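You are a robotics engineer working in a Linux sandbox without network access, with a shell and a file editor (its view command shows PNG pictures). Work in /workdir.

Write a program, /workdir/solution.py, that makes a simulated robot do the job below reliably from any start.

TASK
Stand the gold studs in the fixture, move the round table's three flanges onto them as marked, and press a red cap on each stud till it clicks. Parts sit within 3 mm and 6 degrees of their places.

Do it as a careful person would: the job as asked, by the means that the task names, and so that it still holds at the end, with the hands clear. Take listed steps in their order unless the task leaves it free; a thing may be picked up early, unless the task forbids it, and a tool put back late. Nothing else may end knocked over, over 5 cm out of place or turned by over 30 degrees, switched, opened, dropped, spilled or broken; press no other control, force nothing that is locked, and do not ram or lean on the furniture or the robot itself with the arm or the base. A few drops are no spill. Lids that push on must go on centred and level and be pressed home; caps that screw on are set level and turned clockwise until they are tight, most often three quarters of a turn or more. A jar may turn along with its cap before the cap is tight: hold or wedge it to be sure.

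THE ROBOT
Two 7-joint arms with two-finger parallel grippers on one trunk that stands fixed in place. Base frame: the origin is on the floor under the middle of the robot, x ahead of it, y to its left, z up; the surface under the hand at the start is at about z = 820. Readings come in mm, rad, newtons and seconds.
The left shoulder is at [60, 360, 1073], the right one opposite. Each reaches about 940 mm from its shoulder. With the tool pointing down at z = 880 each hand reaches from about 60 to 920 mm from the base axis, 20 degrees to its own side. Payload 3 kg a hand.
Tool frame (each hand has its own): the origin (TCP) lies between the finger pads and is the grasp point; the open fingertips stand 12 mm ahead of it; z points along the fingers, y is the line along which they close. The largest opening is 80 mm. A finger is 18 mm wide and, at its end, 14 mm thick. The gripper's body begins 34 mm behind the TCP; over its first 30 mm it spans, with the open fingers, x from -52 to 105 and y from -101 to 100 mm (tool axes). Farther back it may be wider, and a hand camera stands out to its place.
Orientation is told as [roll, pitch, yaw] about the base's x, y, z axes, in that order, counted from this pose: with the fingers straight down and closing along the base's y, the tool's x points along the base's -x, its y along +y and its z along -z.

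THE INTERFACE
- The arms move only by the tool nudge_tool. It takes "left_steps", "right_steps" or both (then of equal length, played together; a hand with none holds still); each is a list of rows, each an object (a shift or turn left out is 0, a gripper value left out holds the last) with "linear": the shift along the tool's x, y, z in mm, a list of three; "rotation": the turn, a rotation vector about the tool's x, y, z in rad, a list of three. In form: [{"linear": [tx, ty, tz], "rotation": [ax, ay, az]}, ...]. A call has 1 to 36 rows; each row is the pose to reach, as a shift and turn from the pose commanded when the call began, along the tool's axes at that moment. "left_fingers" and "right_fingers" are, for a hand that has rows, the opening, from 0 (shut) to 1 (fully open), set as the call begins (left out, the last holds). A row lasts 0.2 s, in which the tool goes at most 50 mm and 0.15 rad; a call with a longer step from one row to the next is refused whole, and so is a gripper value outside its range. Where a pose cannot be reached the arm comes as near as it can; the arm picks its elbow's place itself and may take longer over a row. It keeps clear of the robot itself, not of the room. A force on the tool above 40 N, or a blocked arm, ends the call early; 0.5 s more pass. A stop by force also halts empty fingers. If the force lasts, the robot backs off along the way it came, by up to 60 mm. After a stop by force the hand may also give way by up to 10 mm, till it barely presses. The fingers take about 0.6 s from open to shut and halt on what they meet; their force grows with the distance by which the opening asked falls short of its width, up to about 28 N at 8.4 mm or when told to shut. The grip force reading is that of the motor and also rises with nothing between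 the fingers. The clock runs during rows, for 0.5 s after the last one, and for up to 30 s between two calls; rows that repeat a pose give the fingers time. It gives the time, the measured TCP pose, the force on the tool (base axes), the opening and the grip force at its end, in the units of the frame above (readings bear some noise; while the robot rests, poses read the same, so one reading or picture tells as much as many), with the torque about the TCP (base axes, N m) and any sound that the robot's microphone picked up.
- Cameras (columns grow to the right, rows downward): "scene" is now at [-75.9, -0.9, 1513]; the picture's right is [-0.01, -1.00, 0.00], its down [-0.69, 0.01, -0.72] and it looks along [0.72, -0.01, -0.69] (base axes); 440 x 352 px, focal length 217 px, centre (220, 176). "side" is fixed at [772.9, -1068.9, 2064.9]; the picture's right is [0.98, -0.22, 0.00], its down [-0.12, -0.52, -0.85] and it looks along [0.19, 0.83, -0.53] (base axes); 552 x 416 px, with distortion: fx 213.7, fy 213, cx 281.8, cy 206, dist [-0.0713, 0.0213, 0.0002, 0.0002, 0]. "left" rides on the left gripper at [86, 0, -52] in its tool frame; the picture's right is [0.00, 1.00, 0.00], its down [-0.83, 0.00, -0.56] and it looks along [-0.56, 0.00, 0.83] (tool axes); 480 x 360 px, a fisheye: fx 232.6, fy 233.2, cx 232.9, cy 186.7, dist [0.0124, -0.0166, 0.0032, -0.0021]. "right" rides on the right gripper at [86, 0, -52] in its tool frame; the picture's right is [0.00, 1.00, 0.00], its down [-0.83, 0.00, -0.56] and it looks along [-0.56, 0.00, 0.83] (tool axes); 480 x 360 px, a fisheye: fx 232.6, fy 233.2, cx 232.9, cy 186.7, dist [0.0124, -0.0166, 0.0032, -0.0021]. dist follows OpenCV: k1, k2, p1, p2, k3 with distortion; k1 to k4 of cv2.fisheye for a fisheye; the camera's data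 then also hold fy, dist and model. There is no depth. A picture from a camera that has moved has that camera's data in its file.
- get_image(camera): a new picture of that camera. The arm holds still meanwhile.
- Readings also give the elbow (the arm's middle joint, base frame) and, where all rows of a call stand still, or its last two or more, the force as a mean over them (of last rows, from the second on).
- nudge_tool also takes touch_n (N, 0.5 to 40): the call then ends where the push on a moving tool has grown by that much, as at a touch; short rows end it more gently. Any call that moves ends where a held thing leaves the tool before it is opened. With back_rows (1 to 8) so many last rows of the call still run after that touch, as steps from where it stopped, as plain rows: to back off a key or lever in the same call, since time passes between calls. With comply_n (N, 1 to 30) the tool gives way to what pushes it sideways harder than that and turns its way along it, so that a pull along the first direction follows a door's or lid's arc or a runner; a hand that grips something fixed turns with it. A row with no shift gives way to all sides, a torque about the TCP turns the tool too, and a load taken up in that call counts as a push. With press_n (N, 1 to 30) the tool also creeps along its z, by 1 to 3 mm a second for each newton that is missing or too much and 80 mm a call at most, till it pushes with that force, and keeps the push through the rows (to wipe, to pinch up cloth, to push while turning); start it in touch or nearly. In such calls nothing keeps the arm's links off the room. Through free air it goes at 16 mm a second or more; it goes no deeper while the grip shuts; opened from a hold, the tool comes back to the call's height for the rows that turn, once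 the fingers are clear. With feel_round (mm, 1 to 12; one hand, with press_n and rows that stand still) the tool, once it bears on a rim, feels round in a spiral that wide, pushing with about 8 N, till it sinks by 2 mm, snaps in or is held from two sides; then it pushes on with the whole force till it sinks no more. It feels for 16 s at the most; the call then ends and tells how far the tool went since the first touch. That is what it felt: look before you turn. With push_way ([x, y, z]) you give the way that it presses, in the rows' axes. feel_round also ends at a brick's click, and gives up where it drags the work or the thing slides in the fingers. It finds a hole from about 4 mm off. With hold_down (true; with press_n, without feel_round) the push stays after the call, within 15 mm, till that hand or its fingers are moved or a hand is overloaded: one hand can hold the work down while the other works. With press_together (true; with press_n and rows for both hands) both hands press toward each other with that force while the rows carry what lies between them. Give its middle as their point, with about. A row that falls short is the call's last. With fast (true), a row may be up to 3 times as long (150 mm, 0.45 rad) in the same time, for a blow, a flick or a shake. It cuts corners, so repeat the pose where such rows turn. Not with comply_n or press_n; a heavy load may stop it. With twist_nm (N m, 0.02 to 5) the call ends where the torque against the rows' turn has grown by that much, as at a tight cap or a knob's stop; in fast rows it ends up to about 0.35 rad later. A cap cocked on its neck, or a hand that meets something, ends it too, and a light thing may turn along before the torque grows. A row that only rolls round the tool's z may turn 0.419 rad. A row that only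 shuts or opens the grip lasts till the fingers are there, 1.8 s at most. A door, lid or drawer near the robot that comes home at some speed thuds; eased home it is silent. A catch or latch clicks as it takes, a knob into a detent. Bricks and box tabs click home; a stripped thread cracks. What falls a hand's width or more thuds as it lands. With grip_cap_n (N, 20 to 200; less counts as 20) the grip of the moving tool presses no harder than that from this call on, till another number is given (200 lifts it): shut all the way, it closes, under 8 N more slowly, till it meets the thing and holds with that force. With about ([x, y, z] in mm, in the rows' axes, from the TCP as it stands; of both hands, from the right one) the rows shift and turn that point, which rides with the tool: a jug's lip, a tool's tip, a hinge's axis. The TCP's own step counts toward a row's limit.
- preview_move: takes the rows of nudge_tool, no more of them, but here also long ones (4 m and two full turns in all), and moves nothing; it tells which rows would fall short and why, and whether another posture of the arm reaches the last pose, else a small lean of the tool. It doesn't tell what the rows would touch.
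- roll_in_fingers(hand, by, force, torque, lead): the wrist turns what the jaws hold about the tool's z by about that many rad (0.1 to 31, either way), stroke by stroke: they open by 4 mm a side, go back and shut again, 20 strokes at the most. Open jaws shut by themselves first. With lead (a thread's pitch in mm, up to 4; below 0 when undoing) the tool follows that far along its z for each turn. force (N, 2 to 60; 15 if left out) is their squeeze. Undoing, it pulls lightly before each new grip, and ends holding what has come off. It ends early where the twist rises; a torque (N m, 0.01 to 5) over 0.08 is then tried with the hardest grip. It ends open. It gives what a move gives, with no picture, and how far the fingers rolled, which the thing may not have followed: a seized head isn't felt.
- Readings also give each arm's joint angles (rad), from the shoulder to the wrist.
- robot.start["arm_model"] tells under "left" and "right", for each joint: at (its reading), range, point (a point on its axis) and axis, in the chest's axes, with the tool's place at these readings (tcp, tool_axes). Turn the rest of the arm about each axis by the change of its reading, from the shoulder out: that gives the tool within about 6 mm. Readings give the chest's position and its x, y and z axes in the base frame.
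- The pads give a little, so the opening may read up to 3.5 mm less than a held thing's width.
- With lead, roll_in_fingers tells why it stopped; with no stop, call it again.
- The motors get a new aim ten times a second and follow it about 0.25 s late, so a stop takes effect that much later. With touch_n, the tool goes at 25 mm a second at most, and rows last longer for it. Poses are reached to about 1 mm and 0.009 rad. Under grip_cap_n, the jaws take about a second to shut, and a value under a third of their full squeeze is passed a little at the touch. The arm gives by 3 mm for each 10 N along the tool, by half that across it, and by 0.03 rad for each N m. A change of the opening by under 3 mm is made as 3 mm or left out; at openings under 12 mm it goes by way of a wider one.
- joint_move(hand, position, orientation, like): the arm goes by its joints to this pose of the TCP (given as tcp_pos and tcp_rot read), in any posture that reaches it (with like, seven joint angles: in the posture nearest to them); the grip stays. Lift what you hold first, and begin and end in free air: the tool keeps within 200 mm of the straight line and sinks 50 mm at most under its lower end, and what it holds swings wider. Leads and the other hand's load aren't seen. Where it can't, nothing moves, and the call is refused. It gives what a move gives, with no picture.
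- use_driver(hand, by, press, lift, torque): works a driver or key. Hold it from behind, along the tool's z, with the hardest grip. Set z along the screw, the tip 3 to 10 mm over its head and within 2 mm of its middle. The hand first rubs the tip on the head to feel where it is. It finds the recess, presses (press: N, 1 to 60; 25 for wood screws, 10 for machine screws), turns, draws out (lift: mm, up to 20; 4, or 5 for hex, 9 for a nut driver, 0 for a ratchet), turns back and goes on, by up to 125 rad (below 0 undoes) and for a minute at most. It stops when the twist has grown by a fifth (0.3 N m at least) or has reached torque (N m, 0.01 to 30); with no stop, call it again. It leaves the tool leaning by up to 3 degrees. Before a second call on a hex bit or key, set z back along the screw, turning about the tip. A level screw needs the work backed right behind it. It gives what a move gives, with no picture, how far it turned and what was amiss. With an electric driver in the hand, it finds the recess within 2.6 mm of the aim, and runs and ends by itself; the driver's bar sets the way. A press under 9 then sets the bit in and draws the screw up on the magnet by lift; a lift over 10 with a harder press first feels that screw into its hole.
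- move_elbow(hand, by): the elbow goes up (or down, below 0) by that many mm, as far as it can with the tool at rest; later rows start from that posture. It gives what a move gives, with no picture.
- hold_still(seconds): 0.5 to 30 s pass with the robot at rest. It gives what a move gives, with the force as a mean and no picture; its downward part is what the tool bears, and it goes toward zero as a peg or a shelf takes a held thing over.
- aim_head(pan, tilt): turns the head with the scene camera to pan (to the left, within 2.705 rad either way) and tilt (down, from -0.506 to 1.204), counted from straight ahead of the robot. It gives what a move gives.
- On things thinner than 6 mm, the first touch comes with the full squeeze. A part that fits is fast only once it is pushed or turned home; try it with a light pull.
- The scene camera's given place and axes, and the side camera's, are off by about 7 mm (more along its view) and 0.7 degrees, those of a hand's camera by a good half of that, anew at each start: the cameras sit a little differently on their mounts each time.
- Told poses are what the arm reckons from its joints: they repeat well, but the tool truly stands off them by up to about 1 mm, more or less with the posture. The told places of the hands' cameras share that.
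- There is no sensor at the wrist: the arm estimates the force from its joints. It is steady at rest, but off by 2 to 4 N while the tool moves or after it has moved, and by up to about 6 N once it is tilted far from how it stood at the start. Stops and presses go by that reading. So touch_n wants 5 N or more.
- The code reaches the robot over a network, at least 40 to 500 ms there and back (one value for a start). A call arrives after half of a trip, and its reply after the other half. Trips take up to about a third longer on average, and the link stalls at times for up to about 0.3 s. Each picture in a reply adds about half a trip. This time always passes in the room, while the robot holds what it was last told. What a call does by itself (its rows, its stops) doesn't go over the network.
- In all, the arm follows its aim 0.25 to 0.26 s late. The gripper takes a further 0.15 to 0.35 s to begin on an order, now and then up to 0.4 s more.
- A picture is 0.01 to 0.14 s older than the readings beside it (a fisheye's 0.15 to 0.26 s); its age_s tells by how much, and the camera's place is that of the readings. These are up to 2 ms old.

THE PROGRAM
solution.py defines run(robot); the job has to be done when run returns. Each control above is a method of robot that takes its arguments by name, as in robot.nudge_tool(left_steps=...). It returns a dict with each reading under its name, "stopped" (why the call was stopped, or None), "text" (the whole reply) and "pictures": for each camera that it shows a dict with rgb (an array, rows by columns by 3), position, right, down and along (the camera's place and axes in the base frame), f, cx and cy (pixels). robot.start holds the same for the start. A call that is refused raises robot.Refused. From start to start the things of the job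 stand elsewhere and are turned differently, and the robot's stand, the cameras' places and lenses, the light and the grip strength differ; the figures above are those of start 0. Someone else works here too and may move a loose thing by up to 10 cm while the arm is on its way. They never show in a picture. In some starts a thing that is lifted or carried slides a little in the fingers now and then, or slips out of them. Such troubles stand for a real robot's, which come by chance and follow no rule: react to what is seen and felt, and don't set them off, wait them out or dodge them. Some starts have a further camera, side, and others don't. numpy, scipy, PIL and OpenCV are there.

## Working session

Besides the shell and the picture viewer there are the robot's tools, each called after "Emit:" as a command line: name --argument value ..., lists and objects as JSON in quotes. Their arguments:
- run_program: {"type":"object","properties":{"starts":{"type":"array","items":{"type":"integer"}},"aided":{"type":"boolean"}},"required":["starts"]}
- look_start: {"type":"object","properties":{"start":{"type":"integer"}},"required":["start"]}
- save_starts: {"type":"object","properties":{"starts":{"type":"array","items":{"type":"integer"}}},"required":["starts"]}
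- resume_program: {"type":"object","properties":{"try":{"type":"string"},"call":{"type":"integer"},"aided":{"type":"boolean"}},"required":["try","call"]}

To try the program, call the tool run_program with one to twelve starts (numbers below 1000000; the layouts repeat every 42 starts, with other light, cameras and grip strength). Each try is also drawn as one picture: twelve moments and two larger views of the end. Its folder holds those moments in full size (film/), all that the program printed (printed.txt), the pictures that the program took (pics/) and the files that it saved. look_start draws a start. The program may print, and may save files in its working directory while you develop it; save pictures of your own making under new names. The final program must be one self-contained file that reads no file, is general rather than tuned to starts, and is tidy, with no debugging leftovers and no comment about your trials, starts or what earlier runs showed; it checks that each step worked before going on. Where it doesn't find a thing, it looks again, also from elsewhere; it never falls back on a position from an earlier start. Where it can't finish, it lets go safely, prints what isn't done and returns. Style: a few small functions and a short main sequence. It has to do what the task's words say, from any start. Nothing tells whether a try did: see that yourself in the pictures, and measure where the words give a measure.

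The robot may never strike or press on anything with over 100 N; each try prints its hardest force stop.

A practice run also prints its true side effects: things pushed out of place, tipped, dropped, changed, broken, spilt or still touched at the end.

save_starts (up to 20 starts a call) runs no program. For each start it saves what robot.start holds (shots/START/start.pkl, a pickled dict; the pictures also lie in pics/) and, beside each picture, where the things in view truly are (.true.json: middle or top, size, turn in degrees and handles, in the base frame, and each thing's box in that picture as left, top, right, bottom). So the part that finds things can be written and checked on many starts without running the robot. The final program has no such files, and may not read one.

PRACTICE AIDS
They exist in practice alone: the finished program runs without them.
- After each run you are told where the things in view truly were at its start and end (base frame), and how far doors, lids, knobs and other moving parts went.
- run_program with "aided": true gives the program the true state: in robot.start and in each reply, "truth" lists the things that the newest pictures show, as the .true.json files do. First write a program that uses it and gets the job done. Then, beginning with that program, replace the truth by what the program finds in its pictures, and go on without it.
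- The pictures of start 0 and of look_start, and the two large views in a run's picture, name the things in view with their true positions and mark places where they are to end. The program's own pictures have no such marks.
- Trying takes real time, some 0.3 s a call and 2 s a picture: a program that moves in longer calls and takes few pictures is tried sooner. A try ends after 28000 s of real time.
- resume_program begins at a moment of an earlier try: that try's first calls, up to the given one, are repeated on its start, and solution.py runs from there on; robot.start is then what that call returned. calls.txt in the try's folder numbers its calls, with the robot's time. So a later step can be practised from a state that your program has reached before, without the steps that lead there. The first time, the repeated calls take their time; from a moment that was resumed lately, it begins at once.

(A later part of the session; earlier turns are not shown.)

Emit:
run_program --starts '[8,20,22,41]' --aided true

```text
start 8: the program ran to its end; ended at 696 s after 500 calls; force stops 0; side effects: none; picture: runs/024_start8/film.png
truly, at the start (base frame, mm): gold stud middle [619.0, -465.0, 838.0], turned 21.0 degrees; gold stud middle [490.0, -393.0, 838.0], turned -43.0 degrees; gold stud middle [664.0, 32.0, 838.0], turned 101.0 degrees; gold stud middle [676.0, -63.0, 838.0], turned 63.0 degrees; gold stud middle [635.0, -364.0, 838.0], turned 165.0 degrees; gold stud middle [586.0, -419.0, 838.0], turned 135.0 degrees; brass flange middle [806.0, 25.0, 891.0], turned -145.0 degrees; copper flange middle [765.0, 253.0, 891.0], turned -180.0 degrees; blue flange middle [635.0, 152.0, 894.0], turned -90.0 degrees; red thread cap middle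 [573.0, -471.0, 827.0], turned -155.0 degrees; red thread cap middle [487.0, -98.0, 827.0], turned -172.0 degrees; red thread cap middle [582.0, 33.0, 827.0], turned 40.0 degrees; red thread cap middle [517.0, -173.0, 827.0], turned -19.0 degrees; red thread cap middle [587.0, -299.0, 827.0], turned -120.0 degrees; red thread cap middle [590.0, -266.0, 827.0], turned -77.0 degrees; small round table middle [765.0, 125.0, 882.0], turned to -0.0 degrees (shut 0.0, open 360.0)
truly, at the end (base frame, mm): gold stud middle [619.0, -465.0, 838.0], turned 21.0 degrees; gold stud middle [490.0, -393.0, 838.0], turned -43.0 degrees; gold stud middle [335.0, -110.0, 838.0], turned -160.0 degrees; gold stud middle [337.0, -68.0, 838.0], turned -177.0 degrees; gold stud middle [635.0, -364.0, 838.0], turned 165.0 degrees; gold stud middle [586.0, -419.0, 838.0], turned 135.0 degrees; brass flange middle [806.0, 25.0, 891.0], turned -145.0 degrees; copper flange middle [765.0, 253.0, 891.0], turned -180.0 degrees; blue flange middle [635.0, 152.0, 894.0], turned -90.0 degrees; red thread cap middle [573.0, -471.0, 827.0], turned -155.0 degrees; red thread cap middle [380.0, 80.0, 827.0], turned -152.0 degrees; red thread cap middle [388.0, -169.0, 827.0], turned 38.0 degrees; red thread cap middle [335.0, -23.0, 827.0], turned 59.0 degrees; red thread cap middle [587.0, -299.0, 827.0], turned -120.0 degrees; bare studded flange middle [582.0, -809.0, 837.0], turned -94.0 degrees; index card middle [550.0, -965.0, 820.0], turned -88.0 degrees
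truly, parts that move: small round table turns from 0 (shut) to 360 (open) degrees: -0 at the start, -0 to -0 on the way, 0 at the end; round table power switch turns from 0 (shut) to 90 (open) degrees: 0 at the start, 0 to 0 on the way, 0 at the end; round table index button slides from 0 (shut) to 4 (open) mm: -0 at the start, -0 to -0 on the way, -0 at the end; scale pan slides from 0 (shut) to 8 (open) mm: -0 at the start, -0 to -0 on the way, 0 at the end; first press button slides from 0 (shut) to 4 (open) mm: -0 at the start, -0 to -0 on the way, -0 at the end; reset button slides from 0 (shut) to 4 (open) mm: -0 at the start, -0 to -0 on the way, -0 at the end; scale power button slides from 0 (shut) to 4 (open) mm: -0 at the start, -0 to -0 on the way, -0 at the end
[405] Setback: a rake is not where it was
[529] Setback: the right hand did not get there (out of reach)
[557] Setback: a rake is not where it was
[595] Setback: the right hand did not get there (out of reach)
[612] Setback: a rake is not where it was
[640] Setback: a rake is not where it was
[696] gather done

start 20: the program ran to its end; ended at 591 s after 386 calls; force stops 0; side effects: none; picture: runs/024_start20/film.png
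truly, at the start (base frame, mm): gold stud middle [509.0, -1.0, 838.0], turned 64.0 degrees; gold stud middle [481.0, -248.0, 838.0], turned -52.0 degrees; gold stud middle [488.0, -40.0, 838.0], turned 29.0 degrees; gold stud middle [582.0, 139.0, 827.0], turned -121.0 degrees; gold stud middle [539.0, -299.0, 838.0], turned -154.0 degrees; gold stud middle [617.0, -317.0, 838.0], turned -34.0 degrees; brass flange middle [826.0, 167.0, 893.0], turned -89.0 degrees; copper flange middle [829.0, 376.0, 893.0], turned -71.0 degrees; blue flange middle [657.0, 251.0, 894.0], turned 18.0 degrees; red thread cap middle [494.0, 146.0, 831.0], turned -12.0 degrees; red thread cap middle [611.0, -119.0, 827.0], turned 141.0 degrees; red thread cap middle [642.0, -275.0, 827.0], turned -45.0 degrees; red thread cap middle [663.0, -48.0, 827.0], turned -62.0 degrees; red thread cap middle [632.0, 156.0, 827.0], turned -55.0 degrees; red thread cap middle [558.0, -261.0, 827.0], turned 89.0 degrees; gauge plunger middle [853.0, -315.0, 1027.0], slid to 0.0 (shut 0.0, open 70.0)
truly, at the end (base frame, mm): gold stud middle [335.0, 18.0, 838.0], turned 53.0 degrees; gold stud middle [336.0, -27.0, 838.0], turned 40.0 degrees; gold stud middle [382.0, -137.0, 827.0], turned 58.0 degrees; gold stud middle [539.0, -299.0, 838.0], turned -154.0 degrees; gold stud middle [617.0, -317.0, 838.0], turned -34.0 degrees; brass flange middle [826.0, 167.0, 893.0], turned -89.0 degrees; copper flange middle [829.0, 376.0, 893.0], turned -71.0 degrees; blue flange middle [657.0, 251.0, 894.0], turned 18.0 degrees; red thread cap middle [425.0, 103.0, 827.0], turned -88.0 degrees; red thread cap middle [642.0, -275.0, 827.0], turned -45.0 degrees; red thread cap middle [425.0, -25.0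, 827.0], turned -59.0 degrees; red thread cap middle [391.0, 56.0, 827.0], turned -121.0 degrees; red thread cap middle [558.0, -261.0, 827.0], turned 89.0 degrees; bare studded flange middle [584.0, -665.0, 837.0], turned -98.0 degrees; index card middle [550.0, -815.0, 820.0], turned -88.0 degrees; rubber stamp middle [640.0, -820.0, 859.0], turned -90.0 degrees
truly, parts that move: gauge plunger slides from 0 (shut) to 70 (open) mm: 0 at the start, 0 to 0 on the way, 0 at the end; round table power switch turns from 0 (shut) to 90 (open) degrees: 0 at the start, 0 to 0 on the way, 0 at the end; small round table turns from 0 (shut) to 360 (open) degrees: -0 at the start, -0 to -0 on the way, -0 at the end; round table index button slides from 0 (shut) to 4 (open) mm: -0 at the start, -0 to -0 on the way, -0 at the end; scale power button slides from 0 (shut) to 4 (open) mm: -0 at the start, -0 to -0 on the way, -0 at the end; scale pan slides from 0 (shut) to 8 (open) mm: -0 at the start, -0 to -0 on the way, -0 at the end; first press button slides from 0 (shut) to 4 (open) mm: -0 at the start, -0 to -0 on the way, -0 at the end; reset button slides from 0 (shut) to 4 (open) mm: -0 at the start, -0 to -0 on the way, -0 at the end
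[591] gather done

start 22: the program ran to its end; ended at 325 s after 206 calls; force stops 0; side effects: none; picture: runs/024_start22/film.png
truly, at the start (base frame, mm): gold stud middle [641.0, 199.0, 838.0], turned -149.0 degrees; gold stud middle [554.0, 53.0, 838.0], turned -89.0 degrees; gold stud middle [569.0, -18.0, 838.0], turned 159.0 degrees; gold stud middle [725.0, -18.0, 838.0], turned -16.0 degrees; gold stud middle [619.0, -308.0, 838.0], turned 19.0 degrees; gold stud middle [687.0, -236.0, 838.0], turned -16.0 degrees; brass flange middle [795.0, 160.0, 894.0], turned -83.0 degrees; copper flange middle [827.0, 361.0, 893.0], turned -78.0 degrees; blue flange middle [674.0, 243.0, 894.0], turned -110.0 degrees; red thread cap middle [723.0, 27.0, 827.0], turned 95.0 degrees; red thread cap middle [520.0, -109.0, 827.0], turned 130.0 degrees; red thread cap middle [639.0, -264.0, 827.0], turned -67.0 degrees; red thread cap middle [561.0, -308.0, 827.0], turned -155.0 degrees; red thread cap middle [567.0, -245.0, 827.0], turned -149.0 degrees; red thread cap middle [540.0, -30.0, 827.0], turned -7.0 degrees; round table power switch middle [631.0, 52.0, 872.0], turned to 0.0 degrees (shut 0.0, open 90.0)
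truly, at the end (base frame, mm): gold stud middle [388.0, -116.0, 838.0], turned -19.0 degrees; gold stud middle [384.0, 61.0, 838.0], turned -89.0 degrees; gold stud middle [383.0, 17.0, 838.0], turned 160.0 degrees; gold stud middle [383.0, 105.0, 838.0], turned -16.0 degrees; gold stud middle [619.0, -308.0, 838.0], turned 19.0 degrees; gold stud middle [687.0, -236.0, 838.0], turned -16.0 degrees; brass flange middle [795.0, 160.0, 894.0], turned -83.0 degrees; copper flange middle [827.0, 361.0, 893.0], turned -78.0 degrees; blue flange middle [674.0, 243.0, 894.0], turned -110.0 degrees; red thread cap middle [476.0, -182.0, 827.0], turned -90.0 degrees; red thread cap middle [520.0, -109.0, 827.0], turned 130.0 degrees; red thread cap middle [561.0, -308.0, 827.0], turned -155.0 degrees; red thread cap middle [567.0, -245.0, 827.0], turned -149.0 degrees; red thread cap middle [386.0, -49.0, 827.0], turned -31.0 degrees; round table index button middle [631.0, -9.0, 865.0], slid to -0.0 (shut 0.0, open 4.0); steel cup middle [710.0, -130.0, 845.0], turned -90.0 degrees
truly, parts that move: round table power switch turns from 0 (shut) to 90 (open) degrees: 0 at the start, 0 to 0 on the way, 0 at the end; small round table turns from 0 (shut) to 360 (open) degrees: 0 at the start, 0 to 0 on the way, 0 at the end; round table index button slides from 0 (shut) to 4 (open) mm: -0 at the start, -0 to -0 on the way, -0 at the end; scale power button slides from 0 (shut) to 4 (open) mm: -0 at the start, -0 to -0 on the way, -0 at the end; scale pan slides from 0 (shut) to 8 (open) mm: -0 at the start, -0 to -0 on the way, -0 at the end; upper bench drawer slides from 0 (shut) to 360 (open) mm: 0 at the start, 0 to 0 on the way, 0 at the end; gauge plunger slides from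 0 (shut) to 70 (open) mm: 0 at the start, 0 to 0 on the way, 0 at the end
[325] gather done

start 41: the program ran to its end; ended at 979 s after 609 calls; force stops 0; side effects: none; picture: runs/024_start41/film.png
truly, at the start (base frame, mm): gold stud middle [723.0, -42.0, 838.0], turned -170.0 degrees; gold stud middle [649.0, -299.0, 838.0], turned -6.0 degrees; gold stud middle [646.0, -256.0, 838.0], turned 120.0 degrees; gold stud middle [691.0, -226.0, 838.0], turned -36.0 degrees; gold stud middle [633.0, -207.0, 838.0], turned -58.0 degrees; brass flange middle [868.0, 154.0, 894.0], turned -128.0 degrees; copper flange middle [875.0, 384.0, 893.0], turned 88.0 degrees; blue flange middle [668.0, 246.0, 894.0], turned 88.0 degrees; red thread cap middle [670.0, 177.0, 827.0], turned 58.0 degrees; red thread cap middle [603.0, 124.0, 831.0], turned 180.0 degrees; red thread cap middle [535.0, 242.0, 831.0], turned -133.0 degrees; red thread cap middle [526.0, -136.0, 827.0], turned -174.0 degrees; red thread cap middle [559.0, -267.0, 827.0], turned -138.0 degrees; red thread cap middle [557.0, 74.0, 827.0], turned 15.0 degrees; gauge plunger middle [903.0, -315.0, 1027.0], slid to 0.0 (shut 0.0, open 70.0); stud middle [699.0, -139.0, 841.0], turned 88.0 degrees
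truly, at the end (base frame, mm): gold stud middle [385.0, -49.0, 838.0], turned -150.0 degrees; gold stud middle [649.0, -299.0, 838.0], turned -6.0 degrees; gold stud middle [646.0, -256.0, 838.0], turned 120.0 degrees; gold stud middle [386.0, -4.0, 838.0], turned -77.0 degrees; gold stud middle [691.0, -226.0, 838.0], turned -36.0 degrees; gold stud middle [633.0, -207.0, 838.0], turned -58.0 degrees; brass flange middle [868.0, 154.0, 894.0], turned -128.0 degrees; copper flange middle [875.0, 384.0, 893.0], turned 88.0 degrees; blue flange middle [668.0, 246.0, 894.0], turned 88.0 degrees; red thread cap middle [429.0, 148.0, 827.0], turned -100.0 degrees; red thread cap middle [390.0, 38.0, 832.0], turned -25.0 degrees; red thread cap middle [526.0, -136.0, 827.0], turned -174.0 degrees; red thread cap middle [559.0, -267.0, 827.0], turned -138.0 degrees; red thread cap middle [387.0, 85.0, 827.0], turned 60.0 degrees; bare studded flange middle [636.0, -665.0, 837.0], turned -100.0 degrees; index card middle [600.0, -815.0, 820.0], turned -88.0 degrees
truly, parts that move: gauge plunger slides from 0 (shut) to 70 (open) mm: 0 at the start, 0 to 0 on the way, 0 at the end; small round table turns from 0 (shut) to 360 (open) degrees: -0 at the start, -0 to -0 on the way, -0 at the end; round table power switch turns from 0 (shut) to 90 (open) degrees: 0 at the start, 0 to 0 on the way, 0 at the end; round table index button slides from 0 (shut) to 4 (open) mm: -0 at the start, -0 to -0 on the way, -0 at the end; scale power button slides from 0 (shut) to 4 (open) mm: -0 at the start, -0 to -0 on the way, -0 at the end; first press button slides from 0 (shut) to 4 (open) mm: -0 at the start, -0 to -0 on the way, -0 at the end; scale pan slides from 0 (shut) to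 8 (open) mm: -0 at the start, -0 to -0 on the way, -0 at the end; scale tare button slides from 0 (shut) to 4 (open) mm: -0 at the start, -0 to -0 on the way, -0 at the end
[824] Setback: a rake is not where it was
[978] gather done
```

```bash
cd /workdir && ls && wc -l src/*.py
```

```text
all_truth.json
ba.py
base.py
build.py
cam.py
centres.json
dev.py
ed.py
lg.sh
lib.py
mont.py
mount0.pkl
mounts.pkl
off.py
ol.py
orth.py
orth2.py
pics
runs
shots
sim0.py
solution.py
src
st.py
start0
t1.py
t_ba.py
t_cal.py
t_cap.py
t_det.py
t_fine.py
t_gather.py
t_grasp.py
t_hist.py
t_map.py
t_sheet.py
t_show.py
t_spot.py
t_stats.py
t_survey.py
t_x.py
up.py
v
wire.py
  161 src/a_geom.py
  121 src/b_arm.py
  124 src/c_view.py
  117 src/d_station.py
  182 src/e_parts.py
   77 src/f_cell.py
  128 src/g_look.py
  132 src/h_grip.py
   69 src/i_put.py
  208 src/j_rake.py
  215 src/k_job.py
 1534 total
```

```bash
cd /workdir && cat src/a_geom.py src/b_arm.py src/c_view.py
```

```text
"""Studded flanges: stand the studs in the fixture, lay the flanges on them, cap the studs.

Lengths are in mm, angles in degrees. A hand's pose is [x, y, z, yaw, pitch]: at pitch 0 the fingers point down
and the hand's camera looks along the yaw; a positive pitch lifts the camera. The fingers always close level.
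"""
from contextlib import ExitStack, contextmanager
from itertools import islice, product

import cv2
import numpy as np
from numpy.linalg import norm
from scipy.spatial.transform import Rotation

BENCH, BAR_TOP, TABLE_TOP, TABLE_RADIUS = 820.0, 836.0, 888.0, 190.0
UP = np.array([0.0, 0.0, 1.0])
CAMERA = np.array([86.4, 0.0, -51.65])
CAMERA_AXES = np.array([[0, 1, 0], [-0.8268, 0, -0.5625], [-0.5625, 0, 0.8268]])


class Trouble(Exception):
    """A step has not worked."""


# ---------------------------------------------------------------- geometry

def wrap(angle):
    return (angle + 180) % 360 - 180


def unit(vectors):
    return vectors / np.maximum(norm(vectors, axis=-1, keepdims=True), 1e-9)


def heading(yaw):
    yaw = np.radians(yaw)
    return np.stack([np.cos(yaw), np.sin(yaw), np.zeros_like(yaw)], -1)


def bearing(vector):
    return np.degrees(np.arctan2(vector[..., 1], vector[..., 0]))


def spin(yaw):
    return np.stack([heading(yaw), heading(yaw + 90), UP], -1)


def pose_at(point, yaw, pitch=0.0):
    """One pose, or many."""
    return np.stack(np.broadcast_arrays(*np.asarray(point, float).T, yaw, pitch), -1)


def shifted(pose, shift):
    return pose + pose_at(shift, 0)


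def tool_axes(poses):
    """The tool's x, y and z axes, as columns."""
    ahead, pitch = heading(poses[..., 3]), np.radians(poses[..., 4:5])
    return np.stack([UP * np.sin(pitch) - ahead * np.cos(pitch), heading(poses[..., 3] + 90),
                     -UP * np.cos(pitch) - ahead * np.sin(pitch)], -1)


def placed(points, poses):
    """Points that ride with the tool, in the base frame, for one pose or many."""
    return points @ np.swapaxes(tool_axes(poses), -1, -2) + poses[..., None, :3]


def between(start, end, step, turn):
    """Evenly spaced poses after start, up to end."""
    count = max(norm(end[:3] - start[:3]) / step, norm(end[3:] - start[3:]) / turn, 1)
    return np.linspace(start, end, int(np.ceil(count)) + 1)[1:]


def block(x0, x1, y0, y1, top, bottom=700):
    """An upright prism: middle x and y, half sizes, yaw, rounding, bottom, top."""
    return [(x0 + x1) / 2, (y0 + y1) / 2, (x1 - x0) / 2, (y1 - y0) / 2, 0, 0, bottom, top]


def post(x, y, radius, top, bottom=700):
    return [x, y, 0, 0, 0, radius, bottom, top]


def gap(points, prisms, within=30):
    """The distance from each point to the nearest prism: negative inside, and at most `within`."""
    shape, points = points.shape[:-1], points.reshape(-1, 3).astype(np.float32)
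    nearest = np.full(len(points), within, np.float32)
    x, y, z = np.ascontiguousarray(points.T)
    low, high = points.min(0, initial=1e4) - within, points.max(0, initial=-1e4) + within
    for px, py, hx, hy, yaw, radius, bottom, top in np.asarray(prisms, np.float32):
        cos, sin = np.cos(np.radians(yaw)), np.sin(np.radians(yaw))
        wide, deep = abs(cos) * hx + abs(sin) * hy + radius, abs(sin) * hx + abs(cos) * hy + radius
        if top < low[2] or px + wide < low[0] or px - wide > high[0] or py + deep < low[1] or py - deep > high[1]:
            continue
        near = np.flatnonzero((z < top + within) & (abs(x - px) < wide + within) & (abs(y - py) < deep + within))
        dx, dy = x[near] - px, y[near] - py
        u, v = abs(dx * cos + dy * sin) - hx, abs(dy * cos - dx * sin) - hy
        side = np.hypot(np.maximum(u, 0), np.maximum(v, 0)) + np.minimum(np.maximum(u, v), 0) - radius
        over = np.maximum(bottom - z[near], z[near] - top)
        distance = np.hypot(np.maximum(side, 0), np.maximum(over, 0)) + np.minimum(np.maximum(side, over), 0)
        nearest[near] = np.minimum(nearest[near], distance)
    return nearest.reshape(shape)


def widened(prisms, margin):
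    return prisms + [0, 0, 0, 0, 0, margin, 0, 0]


def combinations(*choices):
    """Every combination of the choices, as one array for each of them."""
    return [grid.ravel() for grid in np.meshgrid(*choices, indexing="ij")]


def box_skin(xs, ys, zs, spacing):
    """Points all over a box."""
    grid = np.array(list(product(*(np.linspace(a, b, int(np.ceil((b - a) / spacing)) + 1) for a, b in (xs, ys, zs)))))
    return grid[((grid == grid.min(0)) | (grid == grid.max(0))).any(1)]


def ring(radius, count=24):
    return radius * heading(np.arange(count) * 360 / count)


def finger_skin():
    """The finger on the +y side, with the hand shut."""
    slices = []
    for z in (12.5, 8, 3, -3, -8, -13, -18, -23, -29):
        half = np.interp(-z, [3, 29], [9, 10.5])
        slices.append(box_skin((-half, half), (0, np.interp(-z, [3, 23], [14, 25])), (z, z), 6.5))
    return np.vstack(slices)


FINGER = finger_skin()
HAND_BODY = np.vstack([
    box_skin((-21, 21), (-101, 101), (-34, -34), 8.5), box_skin((-23, 23), (-102, 102), (-44, -44), 12),
    *(box_skin((x, x), (-102, 102), (-100, -55), 15) for x in (-29, 29)), box_skin((-52, -30), (-14, 14), (-75, -45.5), 11),
    box_skin((30, 70), (-12, 12), (-80, -58), 14), box_skin((76, 106), (-16, 16), (-85, -48), 12.5),
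    ring(48) - 110 * UP, ring(55) - 150 * UP])


def hand_skin(opening):
    finger = FINGER + [0, opening / 2, 0]
    return np.vstack([finger, finger * [1, -1, 1], HAND_BODY])


def room(skin, poses, prisms, within=8):
    """For each pose: how far the skin keeps from the prisms."""
    return gap(placed(skin, poses), prisms, within).min(-1, initial=within)


def clear(skin, poses, prisms, margin=1.0):
    """Which of the poses keep the skin farther than the margin from the prisms."""
    free = np.ones(len(poses), bool)
    for some in (skin[::29], skin[3::6], skin):
        if free.any():
            free[free] = room(some, poses[free], prisms, margin + 1) > margin
    return free


def trace(path, step=6.0, turn=4.0):
    """Poses close together along a path, without its first one."""
    return np.vstack([between(a, b, step, turn) for a, b in zip(path, path[1:])])


# ---------------------------------------------------------------- arms

class Arm:
    """One arm with its hand and camera."""

    def __init__(self, robot, side):
        self.robot, self.side, self.sign = robot, side, 1 if side == "left" else -1
        self.shoulder = np.array([60.0, 360.0 * self.sign, 1073.0])
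        self.rest = pose_at([400, 480 * self.sign, 1080], 0)
        self.mount, self.bias, self.casts = np.zeros(6), np.zeros(3), []
        self.opening, self.held, self.grip = 80.0, None, None
        self.note(robot.start, self.rest)

    @property
    def parked(self):
        return norm(self.pose - self.rest) < 10

    def note(self, reply, expected):
        """Takes the readings; the yaw is counted on, so that it tells how far the wrist is wound."""
        self.axes = Rotation.from_euler("xyz", reply[self.side + "_tcp_rot"]).as_matrix() * [-1, 1, -1]
        yaw = expected[3] + wrap(bearing(self.axes[:, 1]) - 90 - expected[3])
        pitch = np.degrees(np.arctan2(self.axes[2, 0], -self.axes[2, 2]))
        self.pose = pose_at(reply[self.side + "_tcp_pos"] + self.bias, yaw, pitch)
        self.width = reply[self.side + "_grip_width"]
        return reply

    def rows(self, poses):
        turns = Rotation.from_matrix(self.axes.T @ tool_axes(poses)).as_rotvec()
        for before, turn in zip(turns, turns[1:]):
            if norm(turn - before) > np.pi:
                turn -= 2 * np.pi * unit(turn)
        shifts = (poses[:, :3] - self.pose[:3]) @ self.axes
        return {self.side + "_steps": [{"linear": s.tolist(), "rotation": t.tolist()} for s, t in zip(shifts, turns)]}

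    def nudge(self, poses, **options):
        reply = self.robot.nudge_tool(**self.rows(poses), **options)
        return self.note(reply, (self.pose + poses[-1]) / 2)

    def move(self, *goals):
        """Goes straight from goal to goal; raises Trouble if it is stopped, falls short or loses what it holds."""
        poses = trace([self.pose, *np.repeat(goals, 2, 0)[:-1]], 32 if self.held else 45, 7.5)
        for some in np.array_split(poses, len(poses) // 23 + 1):
            stopped = self.nudge(some)["stopped"]
            if self.held and self.width < 4:
                raise Trouble(f"a {self.held.kind} has slipped out")
            if stopped or norm(self.pose[:3] - some[-1, :3]) > 6 or norm(self.pose[3:] - some[-1, 3:]) > 3:
                raise Trouble(f"the {self.side} hand did not get there ({stopped or 'out of reach'})")

    def feel(self, goal, step=4.0, force=7):
        """Goes slowly toward the goal, and tries again after an early touch; tells whether it was held up."""
        for _ in range(2):
            self.nudge(between(self.pose, goal, max(step, norm(goal[:3] - self.pose[:3]) / 35), 3), touch_n=force)
            if self.held and self.width < 4:
                raise Trouble(f"a {self.held.kind} has slipped out")
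            if norm(goal[:3] - self.pose[:3]) < 7:
                return False
        return True

    @contextmanager
    def visit(self, goal, **options):
        """Feels its way to the goal, and in the end comes back the same way, whatever has happened."""
        start = self.pose
        try:
            yield self.feel(goal, **options)
        finally:
            for _ in range(2):
                if not self.nudge(between(self.pose, start, 12, 5))["stopped"]:
                    break

    def press(self, force, rows=4, **options):
        return self.nudge(np.tile(self.pose, (rows, 1)), press_n=force, **options)

    def fingers(self, opening):
        self.opening = opening
        self.nudge(self.pose[None], **{self.side + "_fingers": opening / 80})

    def look(self):
        self.note(self.robot.hold_still(seconds=0.5), self.pose)
        return View(self.robot.get_image(camera=self.side)["pictures"][self.side], self)

    def can_follow(self, path):
        try:
            return "every row is in reach" in self.robot.preview_move(**self.rows(trace([self.pose, *path], 200, 25)))["text"]
        except self.robot.Refused:
            return False

    def wound(self, poses):
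        """The same poses, with each yaw counted from the middle of the wrist's range."""
        middle = bearing(poses[..., :3] - self.shoulder) - 45 * self.sign
        return pose_at(poses[..., :3], middle + wrap(poses[..., 3] - middle), poses[..., 4])

    def strain(self, poses):
        """How awkward poses are for this arm: 0 is easy, and from 100 on they are out of reach."""
        tool = tool_axes(poses)[..., 2]
        hub = poses[..., :3] - 207 * tool - self.shoulder
        outward = heading(bearing(hub))
        forward = np.sum(tool * outward, -1)
        wrist = hub - 88 * unit(outward - tool * forward[..., None])
        reach = norm(wrist, axis=-1)
        forearm = np.arcsin(wrist[..., 2] / reach) - np.arccos(np.minimum((reach ** 2 + 47624) / (785.6 * reach), 1))
        bend = np.degrees(forearm - np.arctan2(tool[..., 2], forward)) - 12
        twist = wrap(self.sign * (poses[..., 3] - bearing(hub)) + 45)
        return (np.maximum(reach - 670, 0) * 2 + np.maximum(340 - reach, 0) + np.maximum(15 - bend, 0) * 2
                + np.maximum(abs(twist) - 130, 0) * 3)

    def take(self, part):
        """Notes how the part sits in the hand."""
        offset = (part.centre - self.pose[:3]) @ self.axes * [1, part.flat, 1]
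        self.held, self.grip = part, pose_at(offset, *(part.pose[3:] - self.pose[3:]))

    def carried(self, poses):
        """The held part's poses for poses of the hand."""
        return pose_at(placed(self.grip[None, :3], poses)[..., 0, :], *(poses[..., 3:] + self.grip[3:]).T)

    def load(self):
        """Points on what the hand holds, in the tool's frame."""
        if not self.held:
            return np.zeros((0, 3))
        return (placed(SKINS[self.held.kind], self.carried(self.pose)) - self.pose[:3]) @ tool_axes(self.pose)


# ---------------------------------------------------------------- pictures

def colour_map(rgb, grey, colour):
    """How much each pixel has of a colour."""
    smooth = cv2.GaussianBlur((rgb / grey).astype(np.float32), (0, 0), 0.6)
    if colour in ("light", "dark"):
        return smooth.mean(2) * (1 if colour == "light" else -1)
    red, green, blue = np.moveaxis(smooth, 2, 0) / (smooth.max(2) + 0.35)
    warm, yellow = red - green, green - blue
    if colour == "steel":
        return np.clip(14 * (blue - red), -0.7, 1.3)
    return np.clip({"gold": np.minimum(3.5 * yellow + 7 * np.minimum(warm, 0), 5.5 * yellow - 4 * warm),
                    "red": 2.4 * warm - 5 * abs(yellow),
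                    "warm": 3.2 * (red - blue),
                    "ruddy": warm / np.maximum(red - blue, 0.1),
                    "blue": 3.5 * (blue - red)}[colour], 0, 1)


def first_hits(eye, rays, prisms):
    """How far each ray goes before it meets a prism; these are plain blocks and posts."""
    depth = np.full(len(rays), 3000, np.float32)
    for x, y, half_x, half_y, yaw, radius, bottom, top in prisms:
        start = ((eye - [x, y, (bottom + top) / 2]) @ spin(yaw)).astype(np.float32)
        way = (rays @ spin(yaw) + 1e-7).T.astype(np.float32)
        middle = -start[:, None] / way
        half = np.float32([[half_x + radius], [half_y + radius], [(top - bottom) / 2]]) / abs(way)
        if radius:
            level = way[0] ** 2 + way[1] ** 2
            middle[0] = -(start[:2] @ way[:2]) / level
            half[0] = np.sqrt(np.maximum(middle[0] ** 2 - (start[:2] @ start[:2] - radius ** 2) / level, 0))
        enters, leaves = (middle - half).max(0), (middle + half).min(0)
        depth = np.where((0 < enters) & (enters < leaves), np.minimum(depth, enters), depth)
    return depth


class View:
    """A picture from a hand's fisheye camera."""

    def __init__(self, picture, arm):
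        self.tcp, self.tool, self.width = arm.pose[:3], arm.axes, arm.width
        self.focal, self.middle = np.array([picture["f"], picture["fy"]]), np.array([picture["cx"], picture["cy"]])
        self.lens = np.r_[picture["dist"][::-1], 1]
        self.rgb, self.depth, self.maps = picture["rgb"], None, {}
        self.remount(arm.mount)
        grey = np.median(cv2.blur(self.rgb.astype(np.float32), (2, 2))[self.free], 0)
        arm.casts.append(grey / grey.mean())
        usual = np.median(arm.casts, 0)
        self.grey = grey.mean() * np.clip(arm.casts[-1], usual - 0.02, usual + 0.02)

    def remount(self, mount):
        """Corrects the camera's nominal place by a shift and a turn in its own axes."""
        self.eye = self.tcp + self.tool @ (CAMERA + mount[:3] @ CAMERA_AXES)
        self.axes = Rotation.from_rotvec(mount[3:]).as_matrix().T @ CAMERA_AXES @ self.tool.T
        free = np.zeros(self.rgb.shape[:2], np.uint8)
        cv2.circle(free, tuple(map(int, self.middle)), int(1.06 * self.focal[0]), 1, -1)
        finger, levels = FINGER + [0, self.width / 2, 0], np.unique(FINGER[:, 2])
        for piece, pair in product((finger, finger * [1, -1, 1]), zip(levels, levels[1:])):
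            self.cover(free, piece[np.isin(piece[:, 2], pair)] @ self.tool.T + self.tcp)
        palm = self.project(box_skin((21, 21), (-150, 150), (-37, -37), 10) @ self.tool.T + self.tcp)
        cv2.fillPoly(free, [np.vstack([palm, palm[::-1] + [0, 200]]).astype(np.int32)], 0)
        self.free = cv2.erode(free, np.ones((3, 3), np.uint8), borderValue=0) > 0

    def furnish(self, prisms):
        """Works out how far each pixel sees; it is 0 where the hand or the lens's rim is in the way."""
        height, width = self.free.shape
        pixels = np.mgrid[0.5:height:2, 0.5:width:2][::-1].reshape(2, -1).T
        depth = first_hits(self.eye, self.rays(pixels), prisms).reshape(height // 2, width // 2)
        self.depth = cv2.resize(depth, (width, height)) * self.free
        return self

    def cover(self, mask, points):
        cv2.fillConvexPoly(mask, cv2.convexHull(self.project(points).round().astype(np.int32)), 0)

    def project(self, points):
        local = (points - self.eye) @ self.axes.T
        aside = np.maximum(np.hypot(local[..., 0], local[..., 1]), 1e-9)
        angle = np.minimum(np.arctan2(aside, local[..., 2]), 1.5)
        return self.middle + self.focal * local[..., :2] * (angle * np.polyval(self.lens, angle ** 2) / aside)[..., None]

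    def rays(self, pixels):
        flat = (pixels - self.middle) / self.focal
        angle = bent = np.minimum(norm(flat, axis=-1, keepdims=True), 1.5)
        for _ in range(5):
            angle = bent / np.polyval(self.lens, angle ** 2)
        return np.concatenate([unit(flat) * np.sin(angle), np.cos(angle)], -1) @ self.axes

    def map(self, colour):
        if colour not in self.maps:
            self.maps[colour] = colour_map(self.rgb, self.grey, colour)
        return self.maps[colour]

    def sample(self, colour, points, hiding=True):
        """The colour at points in space; not a number where they are hidden."""
        pixels = self.project(points).reshape(len(points), -1, 2).astype(np.float32)
        values = cv2.remap(self.map(colour), pixels, None, cv2.INTER_LINEAR, borderValue=np.nan)
        if hiding:
            depth = cv2.remap(self.depth, pixels, None, cv2.INTER_NEAREST)
            values[norm(points - self.eye, axis=-1).reshape(depth.shape) > depth + 7] = np.nan
        return values.reshape(points.shape[:-1])

    def edge_shifts(self, colour, points, normals, reach):
        """For outline points: how many pixels along their normals the colour falls most steeply, and by how much."""
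        pixel = norm(points - self.eye, axis=1) / self.focal[0]
        steps = np.arange(-reach - 1.5, reach + 1.6, 0.5)
        profile = self.sample(colour, points[:, None] + (pixel[:, None] * steps)[..., None] * normals[:, None], False)
        falls = np.nan_to_num(profile[:, :-4] - profile[:, 4:])
        best = 1 + np.argmax(falls[:, 1:-1] * (1 - 0.4 * (steps[3:-3] / reach) ** 2), 1)
        before, fall, after = (falls[np.arange(len(best)), best + k] for k in (-1, 0, 1))
        fraction = np.clip((after - before) / (2 * np.maximum(2 * fall - before - after, 1e-6)), -1, 1)
        return steps[best + 2] + 0.5 * fraction, fall

    def blobs(self, colour, parts):
        """The patches of a colour that the parts do not explain: where each one's ray ends, and its area in mm²."""
        unexplained = np.ones(self.free.shape, np.uint8)
        for part in parts:
            self.cover(unexplained, part.points())
        mask = (self.map(colour) > 0.6) & (0 < self.depth) & (self.depth < 450)
        _, _, sizes, middles = cv2.connectedComponentsWithStats(mask & cv2.erode(unexplained, np.ones((5, 5), np.uint8)))
        for size, (u, v) in zip(sizes[1:, cv2.CC_STAT_AREA], middles[1:]):
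            depth = self.depth[round(v), round(u)]
            if size > 10 and depth > 0:
                yield self.eye + depth * self.rays(np.array([u, v])), size * (depth / self.focal[0]) ** 2
```

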